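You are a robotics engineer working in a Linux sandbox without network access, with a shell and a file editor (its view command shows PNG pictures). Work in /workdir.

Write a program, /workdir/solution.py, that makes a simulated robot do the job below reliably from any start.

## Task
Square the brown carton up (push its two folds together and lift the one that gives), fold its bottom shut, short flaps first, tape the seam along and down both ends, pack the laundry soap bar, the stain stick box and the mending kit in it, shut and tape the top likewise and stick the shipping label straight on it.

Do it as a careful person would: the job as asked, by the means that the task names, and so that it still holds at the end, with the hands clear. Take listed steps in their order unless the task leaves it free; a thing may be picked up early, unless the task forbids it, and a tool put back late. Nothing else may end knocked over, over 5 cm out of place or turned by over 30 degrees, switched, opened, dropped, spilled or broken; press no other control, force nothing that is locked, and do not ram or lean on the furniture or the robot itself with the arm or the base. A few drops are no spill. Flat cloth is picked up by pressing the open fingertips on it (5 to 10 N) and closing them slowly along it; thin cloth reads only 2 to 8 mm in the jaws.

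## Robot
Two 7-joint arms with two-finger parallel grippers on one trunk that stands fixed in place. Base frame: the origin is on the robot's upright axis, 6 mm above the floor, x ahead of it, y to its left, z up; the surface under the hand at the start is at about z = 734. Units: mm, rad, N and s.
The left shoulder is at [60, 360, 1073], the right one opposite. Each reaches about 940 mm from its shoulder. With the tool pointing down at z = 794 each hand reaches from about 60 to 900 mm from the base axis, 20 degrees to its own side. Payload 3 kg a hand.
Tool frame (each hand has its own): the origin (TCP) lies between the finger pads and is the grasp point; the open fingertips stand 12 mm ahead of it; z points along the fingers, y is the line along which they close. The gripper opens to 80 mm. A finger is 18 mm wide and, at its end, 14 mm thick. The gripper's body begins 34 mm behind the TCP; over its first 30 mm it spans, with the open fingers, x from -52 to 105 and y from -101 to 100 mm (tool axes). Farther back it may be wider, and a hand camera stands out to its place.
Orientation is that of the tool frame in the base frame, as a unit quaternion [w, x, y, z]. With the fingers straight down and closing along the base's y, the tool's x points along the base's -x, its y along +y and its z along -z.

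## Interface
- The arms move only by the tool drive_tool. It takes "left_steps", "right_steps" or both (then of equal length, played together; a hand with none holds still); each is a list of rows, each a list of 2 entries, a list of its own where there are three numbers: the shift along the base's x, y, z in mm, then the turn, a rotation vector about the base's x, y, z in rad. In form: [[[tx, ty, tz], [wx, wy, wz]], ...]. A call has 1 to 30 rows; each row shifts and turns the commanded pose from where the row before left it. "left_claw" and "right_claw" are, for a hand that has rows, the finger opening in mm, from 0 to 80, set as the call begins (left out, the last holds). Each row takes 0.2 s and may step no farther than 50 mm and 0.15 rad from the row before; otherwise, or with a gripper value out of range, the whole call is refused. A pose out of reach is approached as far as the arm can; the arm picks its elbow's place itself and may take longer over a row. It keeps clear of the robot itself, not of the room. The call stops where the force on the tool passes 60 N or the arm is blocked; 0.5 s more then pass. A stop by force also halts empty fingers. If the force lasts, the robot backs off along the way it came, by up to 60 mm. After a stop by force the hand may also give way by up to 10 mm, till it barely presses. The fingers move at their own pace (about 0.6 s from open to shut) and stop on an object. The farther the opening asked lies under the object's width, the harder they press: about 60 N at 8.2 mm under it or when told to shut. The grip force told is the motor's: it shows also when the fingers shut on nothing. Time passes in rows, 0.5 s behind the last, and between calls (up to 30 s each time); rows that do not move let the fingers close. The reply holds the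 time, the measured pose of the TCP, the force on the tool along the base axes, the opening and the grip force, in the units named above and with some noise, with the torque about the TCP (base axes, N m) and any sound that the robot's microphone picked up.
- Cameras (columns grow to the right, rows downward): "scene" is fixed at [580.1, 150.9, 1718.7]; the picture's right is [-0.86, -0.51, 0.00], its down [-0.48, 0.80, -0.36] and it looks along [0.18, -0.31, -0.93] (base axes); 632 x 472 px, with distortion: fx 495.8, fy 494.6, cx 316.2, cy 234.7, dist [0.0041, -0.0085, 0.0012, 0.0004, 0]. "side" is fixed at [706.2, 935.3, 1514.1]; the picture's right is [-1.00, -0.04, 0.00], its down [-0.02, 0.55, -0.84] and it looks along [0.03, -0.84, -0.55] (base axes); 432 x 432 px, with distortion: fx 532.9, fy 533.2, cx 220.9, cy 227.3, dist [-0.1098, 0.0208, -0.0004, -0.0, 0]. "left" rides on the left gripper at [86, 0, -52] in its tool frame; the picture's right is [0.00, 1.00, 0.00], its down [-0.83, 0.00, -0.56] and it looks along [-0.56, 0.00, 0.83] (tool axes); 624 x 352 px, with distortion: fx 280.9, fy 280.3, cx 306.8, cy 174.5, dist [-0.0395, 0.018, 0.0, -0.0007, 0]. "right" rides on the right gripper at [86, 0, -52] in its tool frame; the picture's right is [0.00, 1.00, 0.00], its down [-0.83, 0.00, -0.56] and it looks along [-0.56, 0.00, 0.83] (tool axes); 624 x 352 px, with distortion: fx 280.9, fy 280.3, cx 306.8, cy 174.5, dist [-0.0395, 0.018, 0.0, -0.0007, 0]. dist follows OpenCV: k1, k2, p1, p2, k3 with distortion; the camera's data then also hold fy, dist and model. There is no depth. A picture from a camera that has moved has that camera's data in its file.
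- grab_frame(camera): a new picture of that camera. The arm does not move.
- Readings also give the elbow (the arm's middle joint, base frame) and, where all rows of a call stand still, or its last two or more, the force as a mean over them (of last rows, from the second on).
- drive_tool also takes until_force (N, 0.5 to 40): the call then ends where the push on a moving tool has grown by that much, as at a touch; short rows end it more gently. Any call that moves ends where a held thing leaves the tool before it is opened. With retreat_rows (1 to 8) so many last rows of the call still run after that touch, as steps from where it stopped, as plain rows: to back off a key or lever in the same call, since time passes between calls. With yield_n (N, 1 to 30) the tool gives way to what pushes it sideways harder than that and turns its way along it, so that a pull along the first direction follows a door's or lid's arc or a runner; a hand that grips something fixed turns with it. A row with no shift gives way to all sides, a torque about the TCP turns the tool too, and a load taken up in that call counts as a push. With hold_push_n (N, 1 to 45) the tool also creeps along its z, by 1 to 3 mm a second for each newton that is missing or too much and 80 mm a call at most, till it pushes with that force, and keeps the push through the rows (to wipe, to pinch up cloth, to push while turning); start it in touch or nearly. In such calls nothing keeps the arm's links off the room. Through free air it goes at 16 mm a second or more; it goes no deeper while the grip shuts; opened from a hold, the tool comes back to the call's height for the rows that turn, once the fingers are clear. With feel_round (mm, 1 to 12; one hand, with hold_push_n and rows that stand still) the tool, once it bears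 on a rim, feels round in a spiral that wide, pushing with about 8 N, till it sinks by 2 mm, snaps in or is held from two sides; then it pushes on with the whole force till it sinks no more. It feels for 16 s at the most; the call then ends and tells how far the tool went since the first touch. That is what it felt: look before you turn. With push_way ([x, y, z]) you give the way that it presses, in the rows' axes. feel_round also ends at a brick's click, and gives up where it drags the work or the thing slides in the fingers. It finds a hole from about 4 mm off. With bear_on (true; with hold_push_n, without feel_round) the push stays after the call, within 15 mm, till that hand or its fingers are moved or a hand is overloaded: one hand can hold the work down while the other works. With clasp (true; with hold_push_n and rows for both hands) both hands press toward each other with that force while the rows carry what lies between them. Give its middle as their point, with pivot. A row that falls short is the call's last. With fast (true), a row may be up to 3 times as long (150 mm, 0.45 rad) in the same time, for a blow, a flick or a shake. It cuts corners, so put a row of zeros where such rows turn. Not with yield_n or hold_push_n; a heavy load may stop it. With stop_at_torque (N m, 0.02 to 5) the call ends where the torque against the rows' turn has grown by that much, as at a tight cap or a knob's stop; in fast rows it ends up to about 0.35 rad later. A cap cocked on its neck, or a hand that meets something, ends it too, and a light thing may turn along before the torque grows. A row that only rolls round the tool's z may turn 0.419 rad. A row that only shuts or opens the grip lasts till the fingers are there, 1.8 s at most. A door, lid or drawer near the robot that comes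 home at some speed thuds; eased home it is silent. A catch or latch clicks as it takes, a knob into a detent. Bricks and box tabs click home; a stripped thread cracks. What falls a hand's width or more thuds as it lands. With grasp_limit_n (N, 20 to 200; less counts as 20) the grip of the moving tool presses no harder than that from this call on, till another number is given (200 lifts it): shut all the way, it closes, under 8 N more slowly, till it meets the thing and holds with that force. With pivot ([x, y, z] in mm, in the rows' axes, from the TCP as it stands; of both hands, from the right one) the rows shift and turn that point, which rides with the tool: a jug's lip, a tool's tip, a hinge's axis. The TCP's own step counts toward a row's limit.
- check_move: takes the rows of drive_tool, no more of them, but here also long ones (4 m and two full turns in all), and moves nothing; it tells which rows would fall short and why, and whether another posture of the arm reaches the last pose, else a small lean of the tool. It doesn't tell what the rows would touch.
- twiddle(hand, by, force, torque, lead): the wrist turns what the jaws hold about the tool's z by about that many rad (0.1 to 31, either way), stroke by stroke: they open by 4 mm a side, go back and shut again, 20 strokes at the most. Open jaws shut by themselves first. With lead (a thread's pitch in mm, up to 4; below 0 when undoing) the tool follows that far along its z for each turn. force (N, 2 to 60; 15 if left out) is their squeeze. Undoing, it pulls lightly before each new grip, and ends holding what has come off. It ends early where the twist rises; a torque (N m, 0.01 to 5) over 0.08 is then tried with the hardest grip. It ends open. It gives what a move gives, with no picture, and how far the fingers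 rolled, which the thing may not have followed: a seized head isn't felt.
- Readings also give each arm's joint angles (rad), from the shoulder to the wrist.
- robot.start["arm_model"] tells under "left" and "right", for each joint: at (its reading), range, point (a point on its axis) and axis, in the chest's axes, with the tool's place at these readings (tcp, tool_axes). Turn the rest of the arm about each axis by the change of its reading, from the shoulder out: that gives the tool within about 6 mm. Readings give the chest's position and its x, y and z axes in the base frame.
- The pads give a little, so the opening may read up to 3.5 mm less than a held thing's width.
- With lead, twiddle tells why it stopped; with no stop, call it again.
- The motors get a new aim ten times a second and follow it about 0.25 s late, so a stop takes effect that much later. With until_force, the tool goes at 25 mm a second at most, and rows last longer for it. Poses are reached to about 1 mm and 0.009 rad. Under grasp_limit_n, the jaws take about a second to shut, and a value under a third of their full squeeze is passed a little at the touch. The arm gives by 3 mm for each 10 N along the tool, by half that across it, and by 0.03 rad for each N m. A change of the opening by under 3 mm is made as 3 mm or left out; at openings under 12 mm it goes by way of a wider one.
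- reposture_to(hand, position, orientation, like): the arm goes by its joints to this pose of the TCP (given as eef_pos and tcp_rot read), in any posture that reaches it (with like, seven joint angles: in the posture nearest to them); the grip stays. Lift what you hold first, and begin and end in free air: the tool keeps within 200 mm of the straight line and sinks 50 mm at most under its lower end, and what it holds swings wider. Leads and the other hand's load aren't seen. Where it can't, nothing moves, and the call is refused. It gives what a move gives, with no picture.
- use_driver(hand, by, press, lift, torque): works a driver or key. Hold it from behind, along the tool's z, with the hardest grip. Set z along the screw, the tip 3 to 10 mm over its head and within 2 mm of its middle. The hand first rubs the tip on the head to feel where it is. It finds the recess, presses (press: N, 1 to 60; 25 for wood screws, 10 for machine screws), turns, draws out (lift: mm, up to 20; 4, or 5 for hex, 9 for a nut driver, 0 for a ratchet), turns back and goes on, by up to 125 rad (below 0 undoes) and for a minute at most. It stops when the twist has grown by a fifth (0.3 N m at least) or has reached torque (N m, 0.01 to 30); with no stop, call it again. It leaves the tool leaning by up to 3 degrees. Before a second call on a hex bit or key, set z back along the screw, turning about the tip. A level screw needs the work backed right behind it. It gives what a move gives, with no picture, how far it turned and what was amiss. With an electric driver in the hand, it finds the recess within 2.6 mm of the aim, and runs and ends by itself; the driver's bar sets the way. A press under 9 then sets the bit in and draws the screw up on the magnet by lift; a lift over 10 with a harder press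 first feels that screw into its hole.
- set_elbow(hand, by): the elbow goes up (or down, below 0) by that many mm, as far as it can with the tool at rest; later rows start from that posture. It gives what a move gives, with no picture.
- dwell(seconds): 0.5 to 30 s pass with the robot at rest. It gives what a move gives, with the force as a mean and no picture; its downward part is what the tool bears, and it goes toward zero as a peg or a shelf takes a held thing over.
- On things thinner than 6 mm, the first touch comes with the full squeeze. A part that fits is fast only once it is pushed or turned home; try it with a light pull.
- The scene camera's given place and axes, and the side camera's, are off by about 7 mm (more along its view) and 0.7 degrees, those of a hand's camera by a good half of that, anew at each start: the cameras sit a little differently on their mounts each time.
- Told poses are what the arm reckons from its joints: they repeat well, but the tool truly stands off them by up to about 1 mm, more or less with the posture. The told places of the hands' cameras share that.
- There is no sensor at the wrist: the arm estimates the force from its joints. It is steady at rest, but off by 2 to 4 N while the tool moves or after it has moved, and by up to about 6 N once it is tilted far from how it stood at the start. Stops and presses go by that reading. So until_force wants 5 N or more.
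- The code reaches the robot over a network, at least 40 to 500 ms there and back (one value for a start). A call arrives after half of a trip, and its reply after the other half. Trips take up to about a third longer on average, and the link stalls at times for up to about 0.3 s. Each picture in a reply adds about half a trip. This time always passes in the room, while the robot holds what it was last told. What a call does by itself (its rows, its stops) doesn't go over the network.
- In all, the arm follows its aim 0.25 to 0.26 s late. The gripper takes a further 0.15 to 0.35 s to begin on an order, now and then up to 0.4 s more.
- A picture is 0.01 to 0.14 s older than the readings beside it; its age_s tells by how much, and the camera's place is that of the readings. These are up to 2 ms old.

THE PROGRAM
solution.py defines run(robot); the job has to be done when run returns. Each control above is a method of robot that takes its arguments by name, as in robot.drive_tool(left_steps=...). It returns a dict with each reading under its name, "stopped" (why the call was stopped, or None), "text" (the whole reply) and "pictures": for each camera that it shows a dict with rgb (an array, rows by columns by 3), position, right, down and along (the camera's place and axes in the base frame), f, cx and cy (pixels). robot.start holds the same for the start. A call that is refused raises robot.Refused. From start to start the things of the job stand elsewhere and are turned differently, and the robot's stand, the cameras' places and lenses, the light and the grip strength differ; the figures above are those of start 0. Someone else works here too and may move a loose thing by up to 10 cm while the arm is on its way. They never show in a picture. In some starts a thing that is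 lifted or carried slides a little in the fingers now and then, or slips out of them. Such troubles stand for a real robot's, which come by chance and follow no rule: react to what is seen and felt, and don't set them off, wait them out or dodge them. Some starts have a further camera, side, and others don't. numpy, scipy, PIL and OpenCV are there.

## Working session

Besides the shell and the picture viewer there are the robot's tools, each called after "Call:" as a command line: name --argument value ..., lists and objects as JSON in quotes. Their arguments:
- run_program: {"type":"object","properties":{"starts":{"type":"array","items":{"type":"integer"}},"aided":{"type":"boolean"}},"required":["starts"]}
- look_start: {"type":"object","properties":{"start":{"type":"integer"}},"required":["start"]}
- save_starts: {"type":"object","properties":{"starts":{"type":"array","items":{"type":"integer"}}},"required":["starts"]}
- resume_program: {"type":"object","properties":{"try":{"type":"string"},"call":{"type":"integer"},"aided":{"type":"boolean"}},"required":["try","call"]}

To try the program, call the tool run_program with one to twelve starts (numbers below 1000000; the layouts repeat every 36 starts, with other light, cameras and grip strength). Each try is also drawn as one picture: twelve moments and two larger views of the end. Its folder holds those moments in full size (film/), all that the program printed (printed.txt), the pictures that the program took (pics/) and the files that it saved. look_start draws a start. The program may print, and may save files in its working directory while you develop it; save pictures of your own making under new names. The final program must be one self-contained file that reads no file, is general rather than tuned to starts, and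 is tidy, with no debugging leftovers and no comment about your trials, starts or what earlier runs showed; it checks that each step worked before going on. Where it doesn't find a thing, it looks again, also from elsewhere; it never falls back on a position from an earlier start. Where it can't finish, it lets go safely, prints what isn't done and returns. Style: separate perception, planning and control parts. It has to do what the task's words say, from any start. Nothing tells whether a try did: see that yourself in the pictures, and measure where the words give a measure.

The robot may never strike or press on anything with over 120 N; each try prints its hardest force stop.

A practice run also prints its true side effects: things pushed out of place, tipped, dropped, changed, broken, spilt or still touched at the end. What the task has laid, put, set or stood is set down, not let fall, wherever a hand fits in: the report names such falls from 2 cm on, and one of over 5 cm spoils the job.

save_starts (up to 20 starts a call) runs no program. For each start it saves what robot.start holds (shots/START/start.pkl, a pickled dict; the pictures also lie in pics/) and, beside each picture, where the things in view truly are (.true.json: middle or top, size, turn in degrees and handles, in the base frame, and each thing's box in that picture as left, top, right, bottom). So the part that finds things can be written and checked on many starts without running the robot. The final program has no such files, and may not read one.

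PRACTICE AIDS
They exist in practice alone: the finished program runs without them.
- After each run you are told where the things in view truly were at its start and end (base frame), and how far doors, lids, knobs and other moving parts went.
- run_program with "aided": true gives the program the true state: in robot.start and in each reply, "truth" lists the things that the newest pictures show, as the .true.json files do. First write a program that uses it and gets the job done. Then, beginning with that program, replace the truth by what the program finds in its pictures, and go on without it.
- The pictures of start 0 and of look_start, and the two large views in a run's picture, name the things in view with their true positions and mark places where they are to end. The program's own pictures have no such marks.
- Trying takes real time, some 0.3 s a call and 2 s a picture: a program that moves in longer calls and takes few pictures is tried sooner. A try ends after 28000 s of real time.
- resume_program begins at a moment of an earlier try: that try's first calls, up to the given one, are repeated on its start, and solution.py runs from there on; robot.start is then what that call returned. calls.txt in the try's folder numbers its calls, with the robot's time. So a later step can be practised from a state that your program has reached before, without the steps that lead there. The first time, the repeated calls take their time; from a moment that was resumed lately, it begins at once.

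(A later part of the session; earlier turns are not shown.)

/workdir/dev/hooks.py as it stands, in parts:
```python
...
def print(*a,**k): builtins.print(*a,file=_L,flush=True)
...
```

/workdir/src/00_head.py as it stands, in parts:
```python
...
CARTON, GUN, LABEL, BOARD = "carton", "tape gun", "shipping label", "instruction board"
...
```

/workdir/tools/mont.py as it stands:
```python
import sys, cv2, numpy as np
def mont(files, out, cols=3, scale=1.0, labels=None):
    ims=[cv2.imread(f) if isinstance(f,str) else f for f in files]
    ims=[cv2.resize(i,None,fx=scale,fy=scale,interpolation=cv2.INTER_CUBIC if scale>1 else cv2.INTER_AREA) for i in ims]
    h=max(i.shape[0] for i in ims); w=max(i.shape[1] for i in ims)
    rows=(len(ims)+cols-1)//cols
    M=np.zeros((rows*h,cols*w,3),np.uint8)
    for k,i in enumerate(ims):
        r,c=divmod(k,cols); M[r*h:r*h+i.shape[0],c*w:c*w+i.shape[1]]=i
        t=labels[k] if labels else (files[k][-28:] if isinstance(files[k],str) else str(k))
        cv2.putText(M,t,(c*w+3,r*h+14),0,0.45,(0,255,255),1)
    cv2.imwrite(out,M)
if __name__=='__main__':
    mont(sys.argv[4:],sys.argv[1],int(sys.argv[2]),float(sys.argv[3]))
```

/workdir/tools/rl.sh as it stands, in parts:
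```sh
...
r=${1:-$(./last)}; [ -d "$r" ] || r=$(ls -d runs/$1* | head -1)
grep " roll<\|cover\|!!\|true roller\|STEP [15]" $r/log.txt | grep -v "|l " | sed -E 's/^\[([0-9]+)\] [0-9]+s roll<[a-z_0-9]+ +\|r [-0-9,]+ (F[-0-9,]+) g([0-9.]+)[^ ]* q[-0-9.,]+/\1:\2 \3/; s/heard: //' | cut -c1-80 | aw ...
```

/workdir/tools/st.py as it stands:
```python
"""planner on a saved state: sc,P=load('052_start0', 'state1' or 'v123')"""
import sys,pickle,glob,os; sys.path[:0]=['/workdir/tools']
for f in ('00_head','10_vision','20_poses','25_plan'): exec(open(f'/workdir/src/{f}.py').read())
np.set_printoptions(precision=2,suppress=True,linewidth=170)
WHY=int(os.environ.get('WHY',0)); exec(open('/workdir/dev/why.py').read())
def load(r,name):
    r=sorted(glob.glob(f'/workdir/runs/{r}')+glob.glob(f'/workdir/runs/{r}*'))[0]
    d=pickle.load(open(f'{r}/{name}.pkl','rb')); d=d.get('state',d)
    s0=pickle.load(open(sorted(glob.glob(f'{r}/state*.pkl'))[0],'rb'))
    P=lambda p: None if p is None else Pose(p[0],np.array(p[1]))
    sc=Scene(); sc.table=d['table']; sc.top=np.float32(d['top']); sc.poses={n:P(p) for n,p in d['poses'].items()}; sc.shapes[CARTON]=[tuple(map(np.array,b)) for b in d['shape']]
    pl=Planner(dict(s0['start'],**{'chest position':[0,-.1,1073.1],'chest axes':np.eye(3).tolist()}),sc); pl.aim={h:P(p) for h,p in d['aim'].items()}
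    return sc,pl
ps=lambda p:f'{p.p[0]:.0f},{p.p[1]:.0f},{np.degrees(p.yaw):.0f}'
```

```bash
cd /workdir && grep -B5 -A2 leant runs/103_start103/log.txt | cut -c1-260; grep -B3 -A1 leant runs/103_start93/log.txt | cut -c1-260; echo; grep -n "run_tape\|swing_elbow\|raise_elbow" runs/103_start98/log.txt | tail -32 | cut -c1-170
```

```text
[586] 1351s run_tape<tape  |l 500,-244,887 F-0,-1,-2 g79.9 q0.1,1.3,1.3,1.5,-1.3,1.1,0.1
[587] 1354s run_tape<tape  |l 500,-244,862 F-3,4,16 g79.7 q0.1,1.3,1.2,1.5,-1.3,1.0,0.1
[588] 1360s roll<run_tape  |r 361,-343,1038 F2,-3,-0 g22.0/41.7 q-1.2,-0.3,0.6,2.7,1.0,1.9,-0.0 heard: rip, rip, rip, rip
[589] 1362s roll<run_tape  |r 352,-344,1036 F0,-4,-3 g22.0/41.8 q-1.2,-0.3,0.6,2.7,1.0,1.9,-0.1
[590] 1367s roll<run_tape  |r 294,-355,1023 F2,-3,-7 g22.0/42.6 q-1.2,-0.4,0.4,2.8,0.9,1.9,-0.4
[591] 1373s roll<run_tape  |r 239,-363,948 F1,-2,-7 g22.0/41.8 q-1.3,-0.1,0.3,2.9,0.7,1.7,-1.0 the right upper arm leant on something, up to 18 N
[592] 1375s roll<roll_on_end  |r 243,-362,945 F-8,-5,-5 g22.1/41.8 q-1.2,-0.1,0.3,2.9,0.7,1.7,-1.0 heard: rip
[593] 1378s roll<roll_on_end  |r 246,-362,909 F-7,-4,-6 g22.5/41.9 q-1.2,0.1,0.3,2.9,0.7,1.6,-1.0 heard: rip
[146] 427s roll<run_tape  |r 380,-272,1120 F1,1,6 g22.1/35.8 q-0.7,-0.4,0.3,2.6,1.1,2.0,0.2 heard: rip, rip, rip, rip
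[147] 428s roll<run_tape  |r 372,-275,1118 F1,1,3 g21.8/35.9 q-0.7,-0.4,0.3,2.6,1.1,2.0,0.1
[148] 433s roll<run_tape  |r 316,-297,1104 F1,2,-6 g22.1/36.0 q-0.7,-0.5,0.2,2.7,1.0,2.0,-0.1
[149] 439s roll<run_tape  |r 264,-317,1028 F1,0,-3 g22.1/35.5 q-0.7,-0.4,0.1,2.9,0.8,1.9,-0.8 the right upper arm leant on something, up to 6 N
[150] 440s roll<roll_on_end  |r 270,-314,1025 F-6,-1,-4 g22.1/36.1 q-0.7,-0.3,0.1,2.9,0.8,1.9,-0.8 heard: rip

152:[121] 351s roll<run_tape  |r 804,-87,1146 F-0,-1,-6 g22.1/44.6 q-0.2,0.6,0.5,1.4,1.2,0.9,1.1
153:[122] 353s roll<run_tape  |r 802,-87,1132 F-2,-2,9 g22.1/44.6 q-0.2,0.6,0.5,1.4,1.3,0.9,1.1 heard: rip
154:[123] 356s roll<run_tape  |r 775,-81,1132 F2,-2,7 g22.1/45.0 q-0.2,0.5,0.5,1.6,1.3,0.9,1.0 heard: rip
155:[124] 360s run_tape<tape  |l 686,15,970 F-1,1,1 g80.0 q-0.4,1.1,1.3,1.5,-0.9,1.2,-0.9
156:[125] 363s run_tape<tape  |l 686,15,946 F-4,2,22 g79.8 q-0.4,1.1,1.3,1.5,-0.9,1.2,-0.9
157:[126] 369s roll<run_tape  |r 519,-27,1120 F1,-2,5 g21.9/45.6 q-0.2,-0.2,0.7,2.4,2.0,0.9,0.3 heard: rip, rip, rip, rip
158:[127] 370s roll<run_tape  |r 511,-25,1118 F1,-2,3 g21.9/44.9 q-0.2,-0.2,0.7,2.5,2.0,0.9,0.3
159:[128] 375s roll<run_tape  |r 453,-11,1102 F1,-2,-8 g22.1/44.8 q-0.1,-0.4,0.7,2.6,2.2,0.9,0.1
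160:[129] 381s roll<run_tape  |r 399,-1,1026 F-0,-3,-7 g22.1/44.7 q-0.2,-0.4,0.9,2.8,2.6,1.1,-0.7
163:[132] 391s roll<run_tape  |r 470,-15,1047 F-4,-1,-8 g22.1/45.4 q-0.3,-0.2,0.8,2.6,2.3,0.9,-0.1 heard: snap
164:[133] 394s roll<run_tape  |r 450,-12,1061 F-0,-2,-7 g22.1/45.2 q-0.2,-0.3,0.8,2.6,2.3,0.9,0.0
165:[134] 398s roll<run_tape  |r 556,-250,1092 F-1,-1,-7 g22.1/44.3 q-0.5,-0.1,0.3,2.4,1.5,1.3,0.5
2223:[2007] 3479s _reposture<swing_elbow repost |l 597,-45,956 F-1,3,-2 g80.0 q0.5,0.4,0.1,1.9,-0.2,0.7,0.6
2224:[2008] 3480s _reposture<swing_elbow repost |l 597,-45,956 F-1,3,-3 g80.0 q0.2,0.5,0.5,1.8,-0.4,0.7,0.8
2225:[2009] 3482s _reposture<swing_elbow repost |l 597,-45,956 F-0,2,-2 g80.0 q-0.1,0.6,0.8,1.8,-0.7,0.8,0.9
2226:[2010] 3483s _reposture<swing_elbow repost |l 597,-45,956 F-1,4,-2 g80.0 q-0.3,0.9,1.2,1.8,-1.1,1.1,1.1
2235:[2018] 3500s run_tape<tape  |r 685,-476,863 F0,-2,-4 g22.1/44.8 q-0.3,0.5,0.1,2.1,-0.0,0.3,-0.2
2236:[2019] 3501s _reposture<swing_elbow repost |r 685,-476,862 F0,-1,-4 g22.1/44.9 q-0.6,0.5,0.4,2.1,-0.3,0.4,-0.0
2238:[2021] 3508s travel<run_tape  |r 752,-290,986 F-1,-2,-6 g22.1/44.8 q-0.7,0.7,0.7,1.7,1.0,1.1,1.0
2239:[2022] 3512s roll<run_tape  |r 862,-97,993 F-0,-3,-6 g22.1/45.1 q-0.2,1.1,0.6,1.1,0.9,0.9,1.3
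2245:[2028] 3526s roll<run_tape  |r 796,-84,1063 F-1,-3,-7 g22.1/45.3 q-0.4,0.8,0.8,1.5,1.1,0.8,1.0
2246:[2029] 3528s roll<run_tape  |r 795,-84,1047 F-1,-3,8 g22.1/45.0 q-0.4,0.8,0.8,1.5,1.1,0.8,1.0 heard: rip
2247:[2030] 3531s roll<run_tape  |r 766,-79,1047 F1,-3,4 g22.1/45.0 q-0.4,0.7,0.8,1.6,1.2,0.7,0.9 heard: rip
2248:[2031] 3536s run_tape<tape  |l 677,17,886 F-1,6,-3 g80.0 q-0.4,1.3,1.3,1.5,-1.1,1.1,-0.8
2249:[2032] 3538s run_tape<tape  |l 678,17,862 F-6,8,21 g79.5 q-0.4,1.3,1.3,1.5,-1.1,1.1,-0.8
2250:[2033] 3545s roll<run_tape  |r 512,-28,1036 F1,-2,6 g22.1/44.7 q-0.9,-0.1,1.3,2.5,2.1,1.0,0.2 heard: rip, rip, rip, rip
2251:[2034] 3546s roll<run_tape  |r 503,-27,1034 F-0,-3,2 g21.9/44.4 q-0.8,-0.2,1.3,2.5,2.2,1.0,0.1
2252:[2035] 3550s roll<run_tape  |r 444,-16,1019 F0,-3,-7 g22.1/44.8 q-0.6,-0.4,1.2,2.7,2.4,1.1,-0.1
2253:[2036] 3556s roll<run_tape  |r 389,-4,943 F-0,-3,-6 g22.1/44.8 q-0.9,-0.4,1.7,2.8,2.8,1.3,-0.8
2256:[2039] 3566s roll<run_tape  |r 460,-18,964 F-5,-2,-6 g22.1/45.3 q-1.2,-0.2,1.8,2.6,2.4,1.1,-0.2 heard: snap, rip, snap, rip, snap
2257:[2040] 3569s roll<run_tape  |r 440,-14,978 F-0,-2,-7 g22.1/44.5 q-1.2,0.1,1.7,2.6,2.3,0.9,-0.4
2258:[2041] 3574s roll<run_tape  |r 550,-250,1010 F-1,-1,-8 g22.1/44.8 q-1.6,0.5,1.5,2.5,1.3,0.8,0.4
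```

```bash
cd /workdir && sed -n '/=== STEP 7/,/=== STEP 8/p' runs/103_start72/log.txt | grep -v "jaws<_exact_gap\|jaws<open_in_step\|wait<squeeze" | tail -42 | sed -E 's/ q[-0-9.,]+//g; s/ label:\S+//; s/ [a-z]{2}=[-0-9]+//g' | cut -c1-220
```

```text
[573] 1389s _cross<travel  |l 555,74,981 F-0,1,-0 g80.1
[574] 1390s travel<look  |l 555,74,981 F-0,1,-0 g80.1
[575] snap<look PIC left carto:622,-252,786/90/t90 soap:690,-270,757/-180/t5 stick:675,-225,758/0/t4 kit:612,170,748/-118 feede:919,103,771/-104
[576] 1396s _cross<travel  |l 554,264,981 F0,-1,-0 g80.1
[577] 1397s travel<look  |l 554,265,981 F1,-1,-1 g80.1
[578] snap<look PIC left carto:622,-252,786/90/t90 soap:690,-270,757/-180/t5 stick:675,-225,758/0/t4 kit:612,170,748/-118 
     find_fallen mending kit -> 609.2,169.2,64.7 
     good_grip right mending kit -> (0 4 20) 
[579] 1405s _cross<travel  |l 400,435,1054 F-0,0,-0 g80.1 |r 563,40,888 F0,-2,2 g80.1
[580] 1407s _cross<travel  |l 379,459,1064 F1,-2,-1 g80.1 |r 588,126,864 F-0,-2,1 g80.1
[581] 1408s travel<pack_good  |l 380,459,1064 F1,-1,-2 g80.1 |r 588,126,864 F0,-2,0 g80.1
[582] snap<pack_good PIC right carto:622,-252,786/90/t90 soap:690,-270,757/-180/t5 stick:675,-225,758/0/t4 kit:612,170,748/-118 feede:919,103,771/-104
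     track mending kit -> 610.5,171.8,62.6 
[583] 1410s take_good<pack_good  |r 608,170,820 F-0,0,3 g72.0
[595] 1432s take_good<pack_good  |r 608,170,779 F2,0,2 g70.3
[596] 1434s take_good<pack_good  |r 609,168,755 F1,1,1 g70.3
[597] snap<lies_between_fingers PIC right carto:622,-252,786/90/t90 soap:690,-270,757/-180/t5 stick:675,-225,758/0/t4 kit:612,170,748/-118 feede:919,103,771/-104
     close_up mendi  0,0,0 0,0,-1 0.91
[598] 1436s jaws<grip_lightly  |r 609,169,755 F2,1,1 g54.3
[599] 1438s jaws<grip_lightly  |r 609,169,755 F2,1,1 g59.4
[600] 1440s jaws<grip_lightly  |r 609,169,755 F2,1,1 g53.5/0.5
[607] 1449s jaws<grip_lightly  |r 609,169,755 F2,1,1 g59.4
[608] 1451s jaws<grip_lightly  |r 609,168,755 F2,1,1 g52.6/0.6
[609] 1453s jaws<grip_lightly  |r 609,168,755 F2,1,1 g58.5
[610] 1455s jaws<grip_lightly  |r 609,168,755 F2,1,1 g52.6
[611] 1456s jaws<grip_lightly  |r 609,168,755 F2,1,1 g58.5
[616] 1465s jaws<grip_lightly  |r 609,168,755 F2,1,0 g52.1/1.6
[623] 1476s take_good<pack_good  |r 609,169,767 F1,-1,-2 g52.1/0.9
[630] 1485s take_good<pack_good  |r 608,169,799 F-0,2,-1 g52.1/0.9
[631] 1490s _cross<travel  |r 676,-237,1000 F-1,1,2 g52.1/1.2
[632] 1491s travel<pack_good  |r 676,-237,999 F0,0,1 g52.1/1.1
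[633] snap<hangs_well PIC right carto:622,-252,786/90/t90 soap:690,-270,757/-180/t5 stick:675,-225,758/0/t4 kit:678,-239,986/-180/t9
     close_up mendi L -3,0,-4 0,9,0 0.85
[634] 1497s stow<pack_good  |r 667,-240,824 F0,2,9 g52.9/3.5
[635] 1499s stow<pack_good  |r 666,-241,816 F1,1,4 g53.2/4.4 stopped in row 6 (right hand): the force on the tool changed by as much as was asked; the commanded pose now lies on the row's line, as far along as t
[636] 1500s jaws<stow  |r 666,-242,816 F0,1,2 g59.4
[637] 1504s stow<pack_good  |r 665,-240,981 F1,-2,1 g59.4
[644] 1519s _cross<travel  |r 671,-247,983 F0,-0,2 g80.1
[645] 1520s travel<look  |r 671,-247,983 F0,-0,1 g80.1
[646] snap<look PIC right carto:615,-252,786/88/t90 soap:682,-275,757/179/t5 stick:669,-228,758/-1/t7 kit:646,-242,820/-170/t68
     seen_in_carton mendi 680 (-34.0, 40.0)
=== STEP 8 fold the top's short flaps call 646 real 1333s cpu 95s
```

```bash
cd /workdir && grep "^\[633\]\|^\[646\]" runs/103_start72/log.txt | cut -c1-300; sed -n 156,177p src/20_poses.py; ./py - <<'EOF'
from st import *
for n in ('state7','v633'):
    sc,P=load('103_start72',n); print(ps(sc.poses[CARTON]),sc.table)
EOF
sed -n '/=== STEP 7/,/=== STEP 8/p' runs/103_start72/log.txt | grep "PIC\|stow\|gather" | sed -E 's/ q[-0-9.,]+//g; s/ label:\S+//; s/ feede:\S+//; s/ [a-z]{2}=[-0-9]+//g' | cut -c1-170 | head -32; ./py tools/mont.py /tmp/a.png 2 1.0 runs/103_start72/v633.png runs/103_start72/v646.png
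```

```text
[633] snap<hangs_well PIC right carto:622,-252,786/90/t90 soap:690,-270,757/-180/t5 stick:675,-225,758/0/t4 kit:678,-239,986/-180/t9 label:893,109,809/-104 bb=90 fb=90 rb=90 bw=92 lw=88 rw=88
[646] snap<look PIC right carto:615,-252,786/88/t90 soap:682,-275,757/179/t5 stick:669,-228,758/-1/t7 kit:646,-242,820/-170/t68 label:893,109,809/-104 bb=90 fb=90 rb=90 bw=92 lw=88 rw=88


STOW_LEAN = 12


def holding_good(name, lean):
    """The hand on a good that reaches out under the camera, as near its middle as the carton's wall allows."""
    length, _, height = GOODS[name]
    tilt = STOW_LEAN - lean
    overhang, depth = (22, 0) if name == SOAP else ((41 - (height - 7) * sin(tilt)) / cos(tilt), 7)
    return Pose((overhang - length / 2, 0, height - depth), axes(vec(-sin(lean), 0, -cos(lean)), X))


def eyeing_good(name):
    """The hand over a good, turned as for the grip and tilted so that its camera looks down on it."""
    return tip(vec(-45, 0, GOODS[name][2] + 90), vec(sin(20), 0, -cos(20)), X)


def in_carton(x, roll, z):
    """The hand in the open carton; it leans toward its camera to fit between the long walls."""
    return Pose((x, 32 if z > 200 else 42, z), turn(-Y * rad(roll)) @ axes(vec(0, sin(STOW_LEAN), -cos(STOW_LEAN)), -Y))

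708,-246,90 733.9750067716016
708,-246,90 733.9750067716016
[207] snap<pack_good PIC right carto:622,-252,786/90/t90 soap:659,50,751/-174 stick:668,144,752/12 kit:778,85,748/-120
[211] snap<lies_between_fingers PIC right carto:622,-252,786/90/t90 soap:659,50,751/-174 stick:668,144,752/12 kit:778,85,748/-120
[217] snap<hangs_well PIC right carto:622,-252,786/90/t90 soap:701,-264,982/180/t10 stick:668,144,752/12 kit:778,85,748/-120
[218] 625s stow<pack_good  |r 666,-265,822 F2,-1,-1 g49.8/20.5
[219] 629s stow<pack_good  |r 666,-264,778 F1,-0,0 g49.8/19.9
[220] 631s jaws<stow  |r 666,-265,778 F0,-1,2 g56.8
[221] 635s stow<pack_good  |r 666,-260,982 F0,1,1 g56.8
[230] snap<look PIC right carto:622,-252,786/90/t90 soap:691,-269,757/180/t5 stick:668,144,752/12 kit:778,85,748/-120
[238] snap<look PIC left carto:622,-252,786/90/t90 soap:691,-269,757/180/t5 stick:610,130,752/13 kit:778,85,748/-120
[241] snap<look PIC left carto:622,-252,786/90/t90 soap:691,-269,757/180/t5 stick:610,130,752/13 kit:778,85,748/-120
[244] snap<look PIC left carto:622,-252,786/90/t90 soap:691,-269,757/180/t5 stick:610,130,752/13 kit:778,85,748/-120
[247] snap<pack_good PIC right carto:622,-252,786/90/t90 soap:691,-269,757/180/t5 stick:610,130,752/13 kit:778,85,748/-120
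[269] snap<lies_between_fingers PIC right carto:622,-252,786/90/t90 soap:691,-269,757/180/t5 stick:610,130,752/13 kit:778,85,748/-120
[305] snap<hangs_well PIC right carto:622,-252,786/90/t90 soap:691,-269,757/180/t5 stick:685,-239,987/0 kit:778,85,748/-120
[306] 796s stow<pack_good  |r 667,-217,810 F2,-1,-0 g36.1/1.7
[307] 799s stow<pack_good  |r 666,-227,790 F1,0,1 g36.1/1.7
[314] 809s jaws<stow  |r 666,-227,790 F1,0,1 g43.1
[315] 813s stow<pack_good  |r 666,-238,981 F1,-1,1 g43.1
[324] snap<look PIC right carto:622,-252,786/90/t90 soap:690,-270,757/-180/t5 stick:675,-225,758/0/t4 kit:778,85,748/-120
[337] snap<look PIC left carto:622,-252,786/90/t90 soap:690,-270,757/-180/t5 stick:675,-225,758/0/t4 kit:767,87,748/-121
[340] snap<look PIC left carto:622,-252,786/90/t90 soap:690,-270,757/-180/t5 stick:675,-225,758/0/t4 kit:767,87,748/-121
[343] snap<look PIC left carto:622,-252,786/90/t90 soap:690,-270,757/-180/t5 stick:675,-225,758/0/t4 kit:767,87,748/-121
[355] snap<look PIC left carto:622,-252,786/90/t90 soap:690,-270,757/-180/t5 stick:675,-225,758/0/t4 kit:766,87,748/-121
[358] snap<look PIC left carto:622,-252,786/90/t90 soap:690,-270,757/-180/t5 stick:675,-225,758/0/t4 kit:766,87,748/-121
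[361] snap<look PIC left carto:622,-252,786/90/t90 soap:690,-270,757/-180/t5 stick:675,-225,758/0/t4 kit:766,87,748/-121
[373] snap<look PIC left carto:622,-252,786/90/t90 soap:690,-270,757/-180/t5 stick:675,-225,758/0/t4 kit:763,88,748/-120
[376] snap<look PIC left carto:622,-252,786/90/t90 soap:690,-270,757/-180/t5 stick:675,-225,758/0/t4 kit:763,88,748/-120
[379] snap<look PIC left carto:622,-252,786/90/t90 soap:690,-270,757/-180/t5 stick:675,-225,758/0/t4 kit:763,88,748/-120
[393] snap<look PIC left carto:622,-252,786/90/t90 soap:690,-270,757/-180/t5 stick:675,-225,758/0/t4 kit:729,109,760/-120/t90
[396] snap<look PIC left carto:622,-252,786/90/t90 soap:690,-270,757/-180/t5 stick:675,-225,758/0/t4 kit:729,109,760/-120/t90
[399] snap<look PIC left carto:622,-252,786/90/t90 soap:690,-270,757/-180/t5 stick:675,-225,758/0/t4 kit:729,109,760/-120/t90
[405] snap<look PIC left carto:622,-252,786/90/t90 soap:690,-270,757/-180/t5 stick:675,-225,758/0/t4 kit:764,88,748/-120
```

View /tmp/a.png

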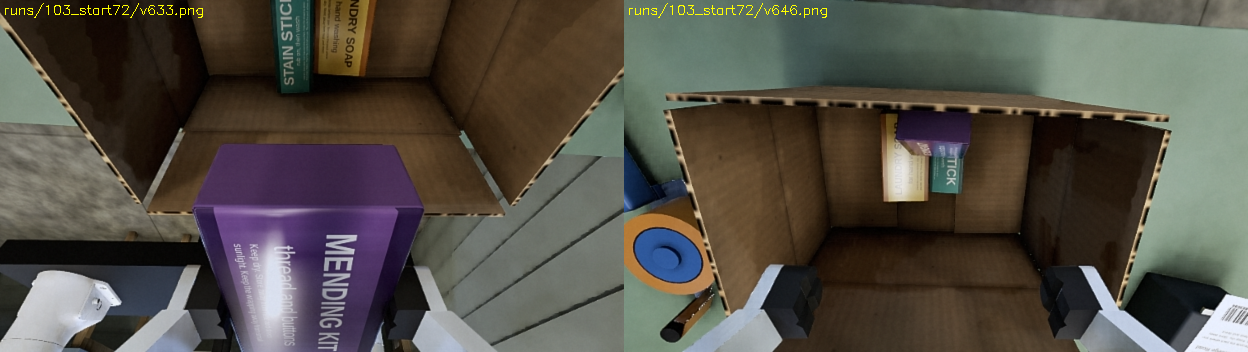

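```bash
cd /workdir && sed -n '/^\[324\]/,/^\[393\]/p' runs/103_start72/log.txt | grep -v "travel\|snap<look" | sed -E 's/ q[-0-9.,]+//g; s/ label:\S+//; s/ [a-z]{2}=[-0-9]+//g' | cut -c1-170 | head -24; sed -n '/    def drag(self/,/    def lay_flat/p' src/40_job.py;  sed -n '/    def dragging_free/,/    def label_spot/p' src/25_plan.py; sed -n '/^def pushing/,/^def [a-z_]*(/p' src/20_poses.py
```

```text
     seen_in_carton stain 689 (4.0, 38.0)
     seen_in_carton stain 689 (4.0, 38.0)
     seen_in_carton laund 0 
     good_grip right mending kit -> None 
[328] 845s drag<pack  |l 773,89,777 F0,0,1 g14.3
[329] 847s press<drag  |l 773,89,775 F-1,-0,1 g14.3
[330] 848s press<drag  |l 773,89,774 F-2,0,4 g14.3
[331] 850s press<drag  |l 773,89,774 F-2,1,5 g14.3
[332] 851s press<drag  |l 773,89,774 F-4,1,7 g14.6
[333] 856s drag<pack  |l 599,135,771 F2,0,-2 g14.3
[334] 857s drag<pack  |l 599,136,840 F-0,1,-2 g14.3
     find_fallen mending kit -> 763.0,87.5,59.7 
     find_fallen mending kit -> 763.9,87.0,60.6 
     good_grip right mending kit -> None 
[346] 885s drag<pack  |l 763,86,777 F0,0,0 g13.7
[347] 886s press<drag  |l 763,86,774 F1,0,1 g13.7
[348] 888s press<drag  |l 764,86,774 F1,0,3 g13.7
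[349] 889s press<drag  |l 764,86,774 F-1,1,5 g13.7
[350] 891s press<drag  |l 764,86,774 F-2,1,7 g13.7
[351] 894s drag<pack  |l 618,125,771 F0,0,-0 g13.7
[352] 896s drag<pack  |l 618,126,840 F-0,1,-1 g13.7
     find_fallen mending kit -> 762.4,87.0,59.1 
     find_fallen mending kit -> 763.3,86.9,60.9 
     good_grip right mending kit -> None 
    def drag(self, name, plan):
        """Pushes or draws a thing to the place that the plan has chosen."""
        (goal, force), (stroke,) = needed(plan, f"shift the {name}")
        arms, hand, start = self.arms, stroke.hand, stroke.poses[0]
        arms.travel(stroke, above=50)
        with contextlib.suppress(Stopped):
            landed = arms.go(hand, start + 3 * Z, step=5, rest=2, until_force=8)
            if arms.press(hand, force, 16) if force else not landed:
                arms.go(hand, stroke.poses[-1] + (arms.aim[hand].p - start.p), step=10, twist=.06)
                self.scene.poses[name] = goal
        arms.shift([hand], 70 * Z, step=20)

    def lay_flat(self, name):
    def dragging_free(self, packer, name):
        """How a good that the packing hand cannot take is drawn to where it can."""
        return self._dragging(name, self.GRIPS[name][::2], lambda pose, grip: [self._grip_stroke(packer, name, pose, *grip)],
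                              lambda pose, grip: -grip[1] / 30)

    def dragging_gun(self):
        """How a gun that cannot be taken where it has fallen is drawn to where both ends of its handle can."""
        def strokes_there(gun, _):
            ends = [Pose(gun(GUN_GRASP + X * x), turn(Z * gun.yaw) @ DOWN) for x in (25, -120)]
            return [Stroke("right", [end + shift for end in ends for shift in (25 * end.R[:, 1], -25 * end.R[:, 1])])]

        return self._dragging(GUN, [None], strokes_there, lambda gun, _: abs(gun.yaw) / 2)

    def dragging_aside(self, name, strokes):
        """How a good is drawn out of the way of the strokes."""
        return self._dragging(name, [None], lambda pose, _: [],
                              lambda pose, _: shortfall(self.room_left_by(name, pose, strokes) - 12, 10))

    def _dragging(self, name, variants, strokes_there, cost_there):
        """Gives the thing's goal and the force with which it is pressed down on its way there.

        A good is pushed from behind if that will do. Else the thing is pressed on and drawn: straight, else turned on
        its way; at last it may nudge the goods along.
        """
        pose = self.scene.poses[name]
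        if name == GUN:
            size, outline, spots = vec(200, 120, 56), GUN_BALLS - (0, 0, 0, 18), vec((20, -5, 0), (20, -28, 0), (20, 35, 0), (80, -15, 0))
            if abs(pose.R[2, 2]) < .5:
                size[2], spots = pose(GUN_BALLS[0, :3])[2] + 53 - self.scene.table, GUN_BALLS[:1, :3]
        else:
            size, outline, spots = GOODS[name], edge_balls(GOODS[name] * (1, 1, 0), 10), block((0, -24, 24), [0], [0])

        def strokes_of(option):
            goal, variant = option
            return [Stroke(None, [pose.toward(goal, part) for part in np.linspace(.2, 1, 5)], load=outline)] + strokes_there(goal, variant)

        def cost_of(option):
            goal, variant = option
            return np.linalg.norm(goal.p - pose.p) / 80 + cost_there(goal, variant) + shortfall(-self.scene.overhang(goal, size), 15)

        def press_of(option):
            hand, yaw, slant, spot = option
            press = pose.inverse() @ pressing(vec(*pose(spot)[:2], self.scene.table + size[2]), yaw, slant)
            return [Stroke(hand, [pose.toward(plan.option[0], part) @ press for part in (0, .5, 1)], 14)]

        def press_cost(option):
            _, yaw, slant, spot = option
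            return abs(yaw) / 300 + 1.3 * slant.any() + np.linalg.norm(spot - spots[0]) / 30

        def push_of(option):
            goal, variant, hand, *manner = option
            push, gap = pushing(name, *manner)
            return [Stroke(hand, [pose @ push, goal @ push + PUSH_PLAY * unit(goal.p - pose.p)], gap)] + strokes_of((goal, variant))

        for ways in () if name == GUN else ((90, 270), (0, 180)):
            pushes = [(pose @ Pose(length * vec(cos(way), sin(way), 0)), variant, hand, way, flip, lean) for way in ways
                      for length in range(30, 181, 30) for variant in variants for hand in HANDS for flip in (0, 180) for lean in (-8, 0, 12)]
            if plan := self.choose(pushes, push_of, self.scene.obstacles(name), lambda o: cost_of(o[:2]) + o[5] / 10, room=18, least=4):
                return Plan((plan.option[0], 0), plan.strokes[:1])
        places = [pose.p + length * vec(cos(way), sin(way), 0) for length in range(30, 271, 30) for way in range(0, 360, 15)]
        presses = list(itertools.product(HANDS, range(-180, 180, 20), slants(13), spots))
        for without, turns in itertools.product(([name], [name, *GOODS]), ([0], [-.7, .7])):
            goals = [Pose(place, turn(Z * angle) @ pose.R) for place in places for angle in turns]
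            obstacles = self.scene.obstacles(*without)
            plan = self.choose(itertools.product(goals, variants), strokes_of, obstacles, cost_of, room=18)
            press = plan and self.choose(presses, press_of, obstacles, press_cost)
            if press:
                return Plan((plan.option[0], 12 if name == GUN else 6), press.strokes)
        return None

    def label_spot(self):
def pushing(name, way, flip, lean):
    """The fingertips behind a good that is to slide that way, in its axes, and the gap that spreads them along its face."""
    ahead = vec(cos(way), sin(way), 0)
    depth, breadth = np.abs([ahead, np.cross(Z, ahead)]) @ GOODS[name]
    point = 4 * Z - ahead * (depth / 2 + 9 + 25 * max(sin(lean), 0) + PUSH_PLAY)
    return pressing(point, way + flip, -sin(lean) * ahead), max(breadth - 36, 6)


def toppling(top, way, yaw, slant):
```

```bash
cd /workdir && grep -B14 -A1 -m2 "!! Slipped" runs/103_start98/log.txt | grep -v "wait<squeeze" | sed -E 's/ q[-0-9.,]+//g; s/ label:\S+//; s/ [a-z]{2}=[-0-9]+//g' | cut -c1-150; grep -B12 "!! Slipped" runs/103_start98/log.txt | grep "jaws<grip_lightly" | awk '{print $7}' | tr '\n' ' '; echo; grep -n "take_good\|grip_lightly" runs/103_start98/log.txt | tail -14 | sed -E 's/ q[-0-9.,]+//g' | cut -c1-120
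```

```text
[244] 612s jaws<grip_lightly  |l 631,235,772 F-0,0,1 g36.3
[245] 614s jaws<grip_lightly  |l 631,235,772 F0,0,1 g43.4
[246] 616s jaws<_exact_gap  |l 631,235,772 F-0,0,1 g48.3
[247] 618s jaws<_exact_gap  |l 631,235,772 F0,0,1 g42.3
[248] 619s jaws<_exact_gap  |l 631,235,772 F0,0,1 g47.2
[249] 621s jaws<_exact_gap  |l 631,235,772 F0,0,1 g41.2
[250] 622s jaws<grip_lightly  |l 631,235,772 F0,0,1 g36.0/2.8
[257] 630s take_good<pack_good  |l 631,234,780 F-0,0,-3 g35.9/2.8 stopped in row 3 (left hand): the held thing left the tool; the commanded pose is no
  !! Slipped stopped in row 3 (left hand): the held thing left the tool; the commanded pose is now the 
--
[327] 738s jaws<grip_lightly  |l 630,238,773 F-0,0,0 g43.4
[328] 739s jaws<grip_lightly  |l 630,238,773 F-0,0,0 g36.3
[329] 741s jaws<grip_lightly  |l 630,238,773 F-0,1,0 g43.4
[330] 743s jaws<grip_lightly  |l 630,238,773 F-0,0,-0 g36.3
[331] 744s jaws<grip_lightly  |l 630,238,773 F-0,0,-0 g43.4
[332] 746s jaws<_exact_gap  |l 630,238,773 F-0,1,0 g48.3
[333] 747s jaws<_exact_gap  |l 630,238,773 F-0,0,0 g42.3
[334] 749s jaws<_exact_gap  |l 630,238,773 F-0,0,-0 g46.4
[335] 750s jaws<_exact_gap  |l 630,238,773 F-0,1,0 g41.2
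[336] 752s jaws<grip_lightly  |l 630,238,773 F-0,0,-0 g36.1/3.6
[337] 753s take_good<pack_good  |l 630,238,780 F-0,0,-4 g35.9/2.9 stopped in row 3 (left hand): the held thing left the tool; the commanded pose is no
  !! Slipped stopped in row 3 (left hand): the held thing left the tool; the commanded pose is now the 
g36.0/2.8 g43.4 g36.3 g43.4 g36.3 g43.4 g36.1/3.6 g43.4 g36.3/0.8 g43.4 g36.4 g43.4 g36.1/3.0 g43.4 g36.3/0.5 g43.4 g36.3 g43.4 g36.0/3.0 g43.4 g36.3 g43.4 g36.3 g43.4 g36.0/3.3 g43.4 g36.3 g43.4 g36.3 g43.4 g36.0/2.9 g43.4 g36.3 g43.4 g36.3 g43.4 g36.0/3.3 g36.0/2.7 g43.2 g36.3 g43.4 g36.3 g43.4 g36.0/3.2 g43.4 g36.4 g43.4 g36.4 g43.4 g36.1/3.2 g36.0/2.5 g36.1/2.9 g43.4 g36.3 g43.4 g36.3 g43.4 g36.0/3.1 g43.2 g36.3 g43.4 g36.3 g43.4 g36.0/3.2 g43.2 g36.3/0.6 g43.4 g36.3 g43.4 g36.1/3.2 g36.4 g43.4 g36.0/2.4 
2093:[1889] 3247s take_good<pack_good  |l 689,183,830 F-1,4,-2 g72.0
2121:[1917] 3294s take_good<pack_good  |l 689,184,789 F-1,4,-1 g70.2
2122:[1918] 3296s take_good<pack_good  |l 690,182,765 F-1,4,0 g70.2
2125:[1920] 3298s jaws<grip_lightly  |l 690,182,765 F-1,4,0 g54.1
2126:[1921] 3300s jaws<grip_lightly  |l 690,182,765 F-1,4,0 g59.2
2127:[1922] 3301s jaws<grip_lightly  |l 690,182,765 F-1,4,1 g53.2
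2134:[1929] 3309s jaws<grip_lightly  |l 690,182,765 F-1,4,0 g59.2
2135:[1930] 3311s jaws<grip_lightly  |l 690,182,765 F-1,4,0 g52.2
2136:[1931] 3313s jaws<grip_lightly  |l 690,182,765 F-1,4,0 g59.2
2137:[1932] 3314s jaws<grip_lightly  |l 690,182,765 F-1,4,0 g52.2
2138:[1933] 3316s jaws<grip_lightly  |l 690,182,765 F-1,4,0 g59.2
2143:[1938] 3323s jaws<grip_lightly  |l 690,182,765 F-1,4,0 g51.9/3.0
2144:[1939] 3326s take_good<pack_good  |l 690,182,776 F0,5,-3 g51.9/2.8
2151:[1946] 3334s take_good<pack_good  |l 690,182,809 F0,4,-3 g51.9/2.4
```

```bash
cd /workdir && sed -n '/=== STEP 7/,/=== STEP 8/p' runs/103_start98/log.txt | grep "take_good.*/\|hangs_well\|stow<" | sed -E 's/ q[-0-9.,]+//g; s/ label:\S+//; s/ [a-z]{2}=[-0-9]+//g; s/\(left hand.*//; s/carto:\S+//' | cut -c1-130 | tail -32; sed -n '/^\[257\]/,/^\[268\]/p' runs/103_start98/log.txt | sed -E 's/ q[-0-9.,]+//g' | cut -c1-110;  sed -n '/^\[361\]/,/^\[578\]/p' runs/103_start72/log.txt | grep "drag<pack\|lay_flat\|find_fallen" | sed -E 's/ q[-0-9.,]+//g' | cut -c1-90 | awk '!(/find_fallen/ && p ~ /find_fallen/){print} {p=$0}' | head -50
```

```text
[580] 1130s take_good<pack_good  |l 634,244,780 F-1,1,-4 g35.9/2.7 stopped in row 3 
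[716] 1347s take_good<pack_good  |l 611,245,781 F-1,3,-4 g35.9/2.6 stopped in row 3 
[804] 1489s take_good<pack_good  |l 611,243,779 F-0,2,-4 g35.9/3.3 stopped in row 3 
[869] 1590s take_good<pack_good  |l 612,241,781 F0,3,-4 g35.9/2.1 stopped in row 3 
[964] 1744s take_good<pack_good  |l 612,240,782 F-1,2,-4 g35.9/2.6 stopped in row 3 
[1036] 1855s take_good<pack_good  |l 636,238,782 F-1,1,-5 g35.9/2.6 stopped in row 4 
[1149] 2032s take_good<pack_good  |l 635,240,780 F0,3,-4 g35.9/2.1 stopped in row 3 
[1339] 2340s take_good<pack_good  |l 635,242,784 F0,2,-4 g35.9/2.6
[1346] 2348s take_good<pack_good  |l 635,242,817 F1,2,-2 g35.9/2.9
[1464] 2535s take_good<pack_good  |l 635,244,782 F0,2,-4 g35.9/2.7 stopped in row 4 
[1626] 2797s take_good<pack_good  |l 614,246,780 F-1,3,-4 g35.9/3.1 stopped in row 3 
[1680] 2883s take_good<pack_good  |l 612,244,781 F0,4,-3 g35.9/2.7 stopped in row 4 
[1747] 2986s take_good<pack_good  |l 613,243,780 F-0,4,-4 g35.9/2.7 stopped in row 3 
[1817] 3097s take_good<pack_good  |l 613,242,785 F0,4,-3 g35.9/2.8
[1819] 3100s take_good<pack_good  |l 613,241,818 F1,4,-3 g35.9/3.2
[1822] snap<hangs_well PIC left  soap:589,138,760/-122 stick:582,-103,997/0/t12 kit:777,165,757/-111
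[1823] 3110s stow<pack_good  |l 561,-100,832 F-1,5,-4 g35.9/3.6
[1824] 3114s stow<pack_good  |l 561,-100,783 F-0,3,-3 g35.9/3.3
[1826] 3120s stow<pack_good  |l 561,-106,990 F0,3,-3 g42.9
[1844] 3149s jaws<take_good  |l 603,161,777 F1,2,-0 g49.9/18.4
[1845] 3151s take_good<pack_good  |l 603,162,789 F1,4,-3 g49.9/18.7
[1846] 3153s take_good<pack_good  |l 603,161,822 F0,3,-2 g49.9/18.5
[1850] snap<hangs_well PIC left  soap:598,-129,991/1 stick:573,-96,768/1/t8 kit:777,165,757/-111
[1851] 3170s stow<pack_good  |l 560,-150,820 F-1,5,-1 g49.9/18.4
[1852] 3173s stow<pack_good  |l 561,-142,802 F1,2,1 g49.9/18.3
[1854] 3178s stow<pack_good  |l 561,-130,991 F-1,4,-3 g56.9
[1939] 3326s take_good<pack_good  |l 690,182,776 F0,5,-3 g51.9/2.8
[1946] 3334s take_good<pack_good  |l 690,182,809 F0,4,-3 g51.9/2.4
[1949] snap<hangs_well PIC left  soap:589,-142,766/0/t5 stick:573,-92,768/0/t8 kit:576,-129,1001/-180
[1950] 3345s stow<pack_good  |l 561,-125,831 F1,4,-0 g51.9/2.7
[1951] 3347s stow<pack_good  |l 561,-125,812 F-0,5,1 g51.9/2.6
[1959] 3359s stow<pack_good  |l 560,-130,990 F0,4,-2 g58.9
[257] 630s take_good<pack_good  |l 631,234,780 F-0,0,-3 g35.9/2.8 stopped in row 3 (left hand): the held thing
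  !! Slipped stopped in row 3 (left hand): the held thing left the tool; the commanded pose is now the 
[258] 631s wait<squeeze dwell |l 631,234,779 F-0,0,-3 g35.9/3.0 |r 379,-600,1072 F1,-0,-0 g80.0
[259] 632s wait<squeeze dwell |l 631,234,779 F-0,0,-3 g35.9/3.1 |r 379,-600,1072 F1,-0,-0 g80.0
[260] 633s wait<squeeze dwell |l 631,234,779 F-0,0,-3 g35.9/2.7 |r 379,-600,1072 F1,-0,-0 g80.0
[261] 634s wait<squeeze dwell |l 631,234,779 F-0,0,-3 g35.9/2.4 |r 379,-600,1072 F1,-0,-0 g80.0
[262] 636s wait<squeeze dwell |l 631,234,779 F0,0,-3 g35.9/3.0 |r 379,-600,1072 F1,-0,-0 g80.0
[263] 637s wait<squeeze dwell |l 631,234,779 F-0,0,-3 g35.9/2.9 |r 379,-600,1072 F1,-0,-0 g80.0
[264] 638s _cross<travel  |l 631,235,822 F1,2,-2 g35.9/2.9
[265] 640s travel<set_down  |l 631,235,822 F0,2,-2 g35.9/2.9
[266] 641s set_down<pack_good  |l 631,235,786 F0,2,-1 g35.9/3.0
[267] 643s set_down<pack_good  |l 631,236,772 F0,2,0 g35.9/3.4
[268] 644s jaws<set_down  |l 631,236,771 F1,2,0 g55.9
     find_fallen mending kit -> 763.3,86.9,60.9 
[364] 924s drag<pack  |l 763,87,776 F-0,1,0 g13.7
[369] 934s drag<pack  |l 617,127,770 F2,-0,0 g13.7
[370] 935s drag<pack  |l 617,127,840 F0,0,-2 g13.7
     find_fallen mending kit -> 759.6,88.6,59.9 
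[382] 963s drag<pack  |l 760,88,777 F1,0,1 g14.3
[389] 976s drag<pack  |l 630,163,769 F2,0,-0 g14.3
[390] 977s drag<pack  |l 630,163,839 F0,-0,-0 g14.3
     find_fallen mending kit -> 736.9,101.4,60.7 
[401] 998s travel<lay_flat  |l 646,150,859 F1,-0,0 g14.0
[402] 1003s lay_flat<pack  |l 721,110,859 F-1,1,-2 g14.0
     find_fallen mending kit -> 759.6,87.8,60.6 
[414] 1033s drag<pack  |l 761,86,777 F2,0,0 g14.3
[420] 1044s drag<pack  |l 631,161,770 F2,-1,-1 g14.3
[421] 1046s drag<pack  |l 630,161,841 F1,1,-1 g14.3
     find_fallen mending kit -> 712.7,114.8,-119.4 
[432] 1068s travel<lay_flat  |l 647,150,859 F-1,0,-1 g14.3
[433] 1072s lay_flat<pack  |l 721,111,859 F0,1,-2 g14.3
     find_fallen mending kit -> 759.9,87.8,60.4 
[445] 1103s drag<pack  |l 761,88,778 F0,0,1 g13.7
[451] 1114s drag<pack  |l 630,163,770 F2,-0,-1 g13.7
[452] 1115s drag<pack  |l 630,163,840 F1,0,-2 g13.7
     find_fallen mending kit -> 737.9,100.6,60.8 
[463] 1140s travel<lay_flat  |l 672,136,860 F1,1,1 g14.3
[464] 1144s lay_flat<pack  |l 746,98,860 F-0,0,-1 g14.3
     find_fallen mending kit -> 761.3,86.9,61.2 
[476] 1173s drag<pack  |l 763,88,777 F0,0,-1 g14.3
[481] 1183s drag<pack  |l 633,164,771 F1,-0,-1 g14.3
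[482] 1184s drag<pack  |l 633,164,840 F0,0,-2 g14.3
     find_fallen mending kit -> 738.8,100.6,60.8 
[493] 1206s travel<lay_flat  |l 647,149,859 F1,0,0 g14.0
[494] 1211s lay_flat<pack  |l 722,110,858 F2,0,-2 g14.0
     find_fallen mending kit -> 761.0,86.7,60.7 
[506] 1240s drag<pack  |l 763,87,777 F1,0,1 g14.3
[512] 1252s drag<pack  |l 607,177,771 F2,-1,-1 g14.3
[513] 1254s drag<pack  |l 607,177,841 F-0,0,-1 g14.3
     find_fallen mending kit -> 739.5,100.0,61.1 
[524] 1275s travel<lay_flat  |l 649,149,859 F-0,1,1 g13.4
[525] 1280s lay_flat<pack  |l 722,111,859 F0,0,-1 g13.4
     find_fallen mending kit -> 761.9,86.4,60.8 
[537] 1310s drag<pack  |l 763,86,776 F0,1,1 g14.0
[542] 1320s drag<pack  |l 606,177,771 F2,0,-1 g14.0
[543] 1322s drag<pack  |l 606,177,841 F-0,0,-2 g14.0
     find_fallen mending kit -> 719.0,111.7,61.0 
[554] 1343s travel<lay_flat  |l 628,162,859 F-0,-0,1 g13.7
[555] 1348s lay_flat<pack  |l 702,122,859 F-0,0,-2 g13.7
     find_fallen mending kit -> 741.9,97.6,60.5 
[567] 1375s drag<pack  |l 786,75,752 F0,-0,0 g49.0
[568] 1379s drag<pack  |l 645,150,754 F5,-3,2 g49.0
[569] 1381s drag<pack  |l 644,151,822 F1,1,-0 g49.0
```

```bash
cd /workdir && sed -n '/^def pressing/,/^def pushing/p;/^def gathering/,/^def [a-z_]*(/p' src/20_poses.py; grep -n "STOW_LEAN\|in_carton(\|raise_elbow" src/*.py | cut -c1-140; sed -n '/    def lies_between_fingers/,/    def seek/p' src/30_control.py; sed -n '/    GRIPS = /,/    def toppling/p' src/25_plan.py; for f in runs/102*/log.txt; do grep "roll<r" $f | grep -o " q[-0-9.,]*" | tr -d ' q' | awk -F, '{if(NR==1){a=$3;b=$3;c=$5} if($3<a)a=$3; if($3>b)b=$3; if($5>c)c=$5} END{printf "%s..%s/%s  ",a,b,c}'; done
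```

```text
def gathering(edge):
    """The hand's way down to just above a good whose outer edge lies at that x, and the jaws' gap that reaches it."""
    x = np.sign(edge) * 18
    return [in_carton(x / 2, 0, z) for z in (265, 205, 187, 130)] + [in_carton(x, 0, 63)], min(2 * abs(edge) - 72, 80)


PUSH_PLAY = 10


def pressing(point, yaw, slant=0 * X):
def pressing(point, yaw, slant=0 * X):
    return tip(point, slant - Z, -vec(cos(yaw), sin(yaw), 0))


def pushing(name, way, flip, lean):
src/10_vision.py:550:def seen_in_carton(name, view, carton):
src/20_poses.py:158:STOW_LEAN = 12
src/20_poses.py:164:    tilt = STOW_LEAN - lean
src/20_poses.py:174:def in_carton(x, roll, z):
src/20_poses.py:176:    return Pose((x, 32 if z > 200 else 42, z), turn(-Y * rad(roll)) @ axes(vec(0, sin(STOW_LEAN), -cos(STOW_LEAN)), -Y))
src/20_poses.py:190:    return [in_carton(SIDE[hand] * x, SIDE[hand] * roll, z) for x, roll, z in way]
src/20_poses.py:196:    return [in_carton(x / 2, 0, z) for z in (265, 205, 187, 130)] + [in_carton(x, 0, 63)], min(2 * abs(edge) - 72, 80)
src/30_control.py:155:    def raise_elbow(self, hand):
src/40_job.py:387:        arms.raise_elbow("right")
src/40_job.py:450:        if len(seen_in_carton(name, self.inside, self.carton)) or (stowed and name == SOAP):
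src/40_job.py:504:            edge = max((x for name in packed for x, _, _ in seen_in_carton(name, self.inside, self.carton)), key=abs, defa
    def lies_between_fingers(self, hand, name, pose):
        view = self.snap(hand)
        seen, fill = close_up(name, pose, view, lifted=False)
        return (fill > .3 and rows_between(seen, pose, 8, .1) < 1) or not self._new_doubt(pose, view)

    def hangs_well(self, hand, name, pose):
        seen, fill = close_up(name, pose, self.snap(hand), lifted=True)
        return fill < .5 or rows_between(seen, pose, 22, .5) < 1

    def seek(self, name):
    GRIPS = {name: [(end, lean, play) for lean in leans for end in (0, np.pi) for play in (20, 12)]
             for name, leans in ((SOAP, (12, 4, -4)), (STICK, (12,)), (KIT, (12, 4)))}

    def _grip_stroke(self, hand, name, pose, end, lean, play):
        pose = pose @ flat(0, 0, 0, end)
        way = [eyeing_good(name)] + [holding_good(name, lean) + Z * up for up in (40, 0)]
        return Stroke(hand, [pose @ step for step in way], GOODS[name][1] + play)

    def good_grip(self, hand, name):
        return self.choose(self.GRIPS[name], lambda o: [self._grip_stroke(hand, name, self.scene.poses[name], *o)],
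                           self.scene.obstacles(name), lambda o: -o[1] / 15 - o[2] / 20, room=10, least=4)

    def toppling(self, name):
-0.5..0.1/2.5  -0.3..0.1/1.3  -0.1..0.4/2.6  -0.1..0.6/2.6  -0.2..0.4/2.5  -0.1..0.3/2.6  -0.3..0.4/2.8  0.0..0.6/2.6  -0.4..0.5/1.1  -0.1..0.4/2.6  -0.3..0.2/2.5  0.1..0.6/2.5  
```

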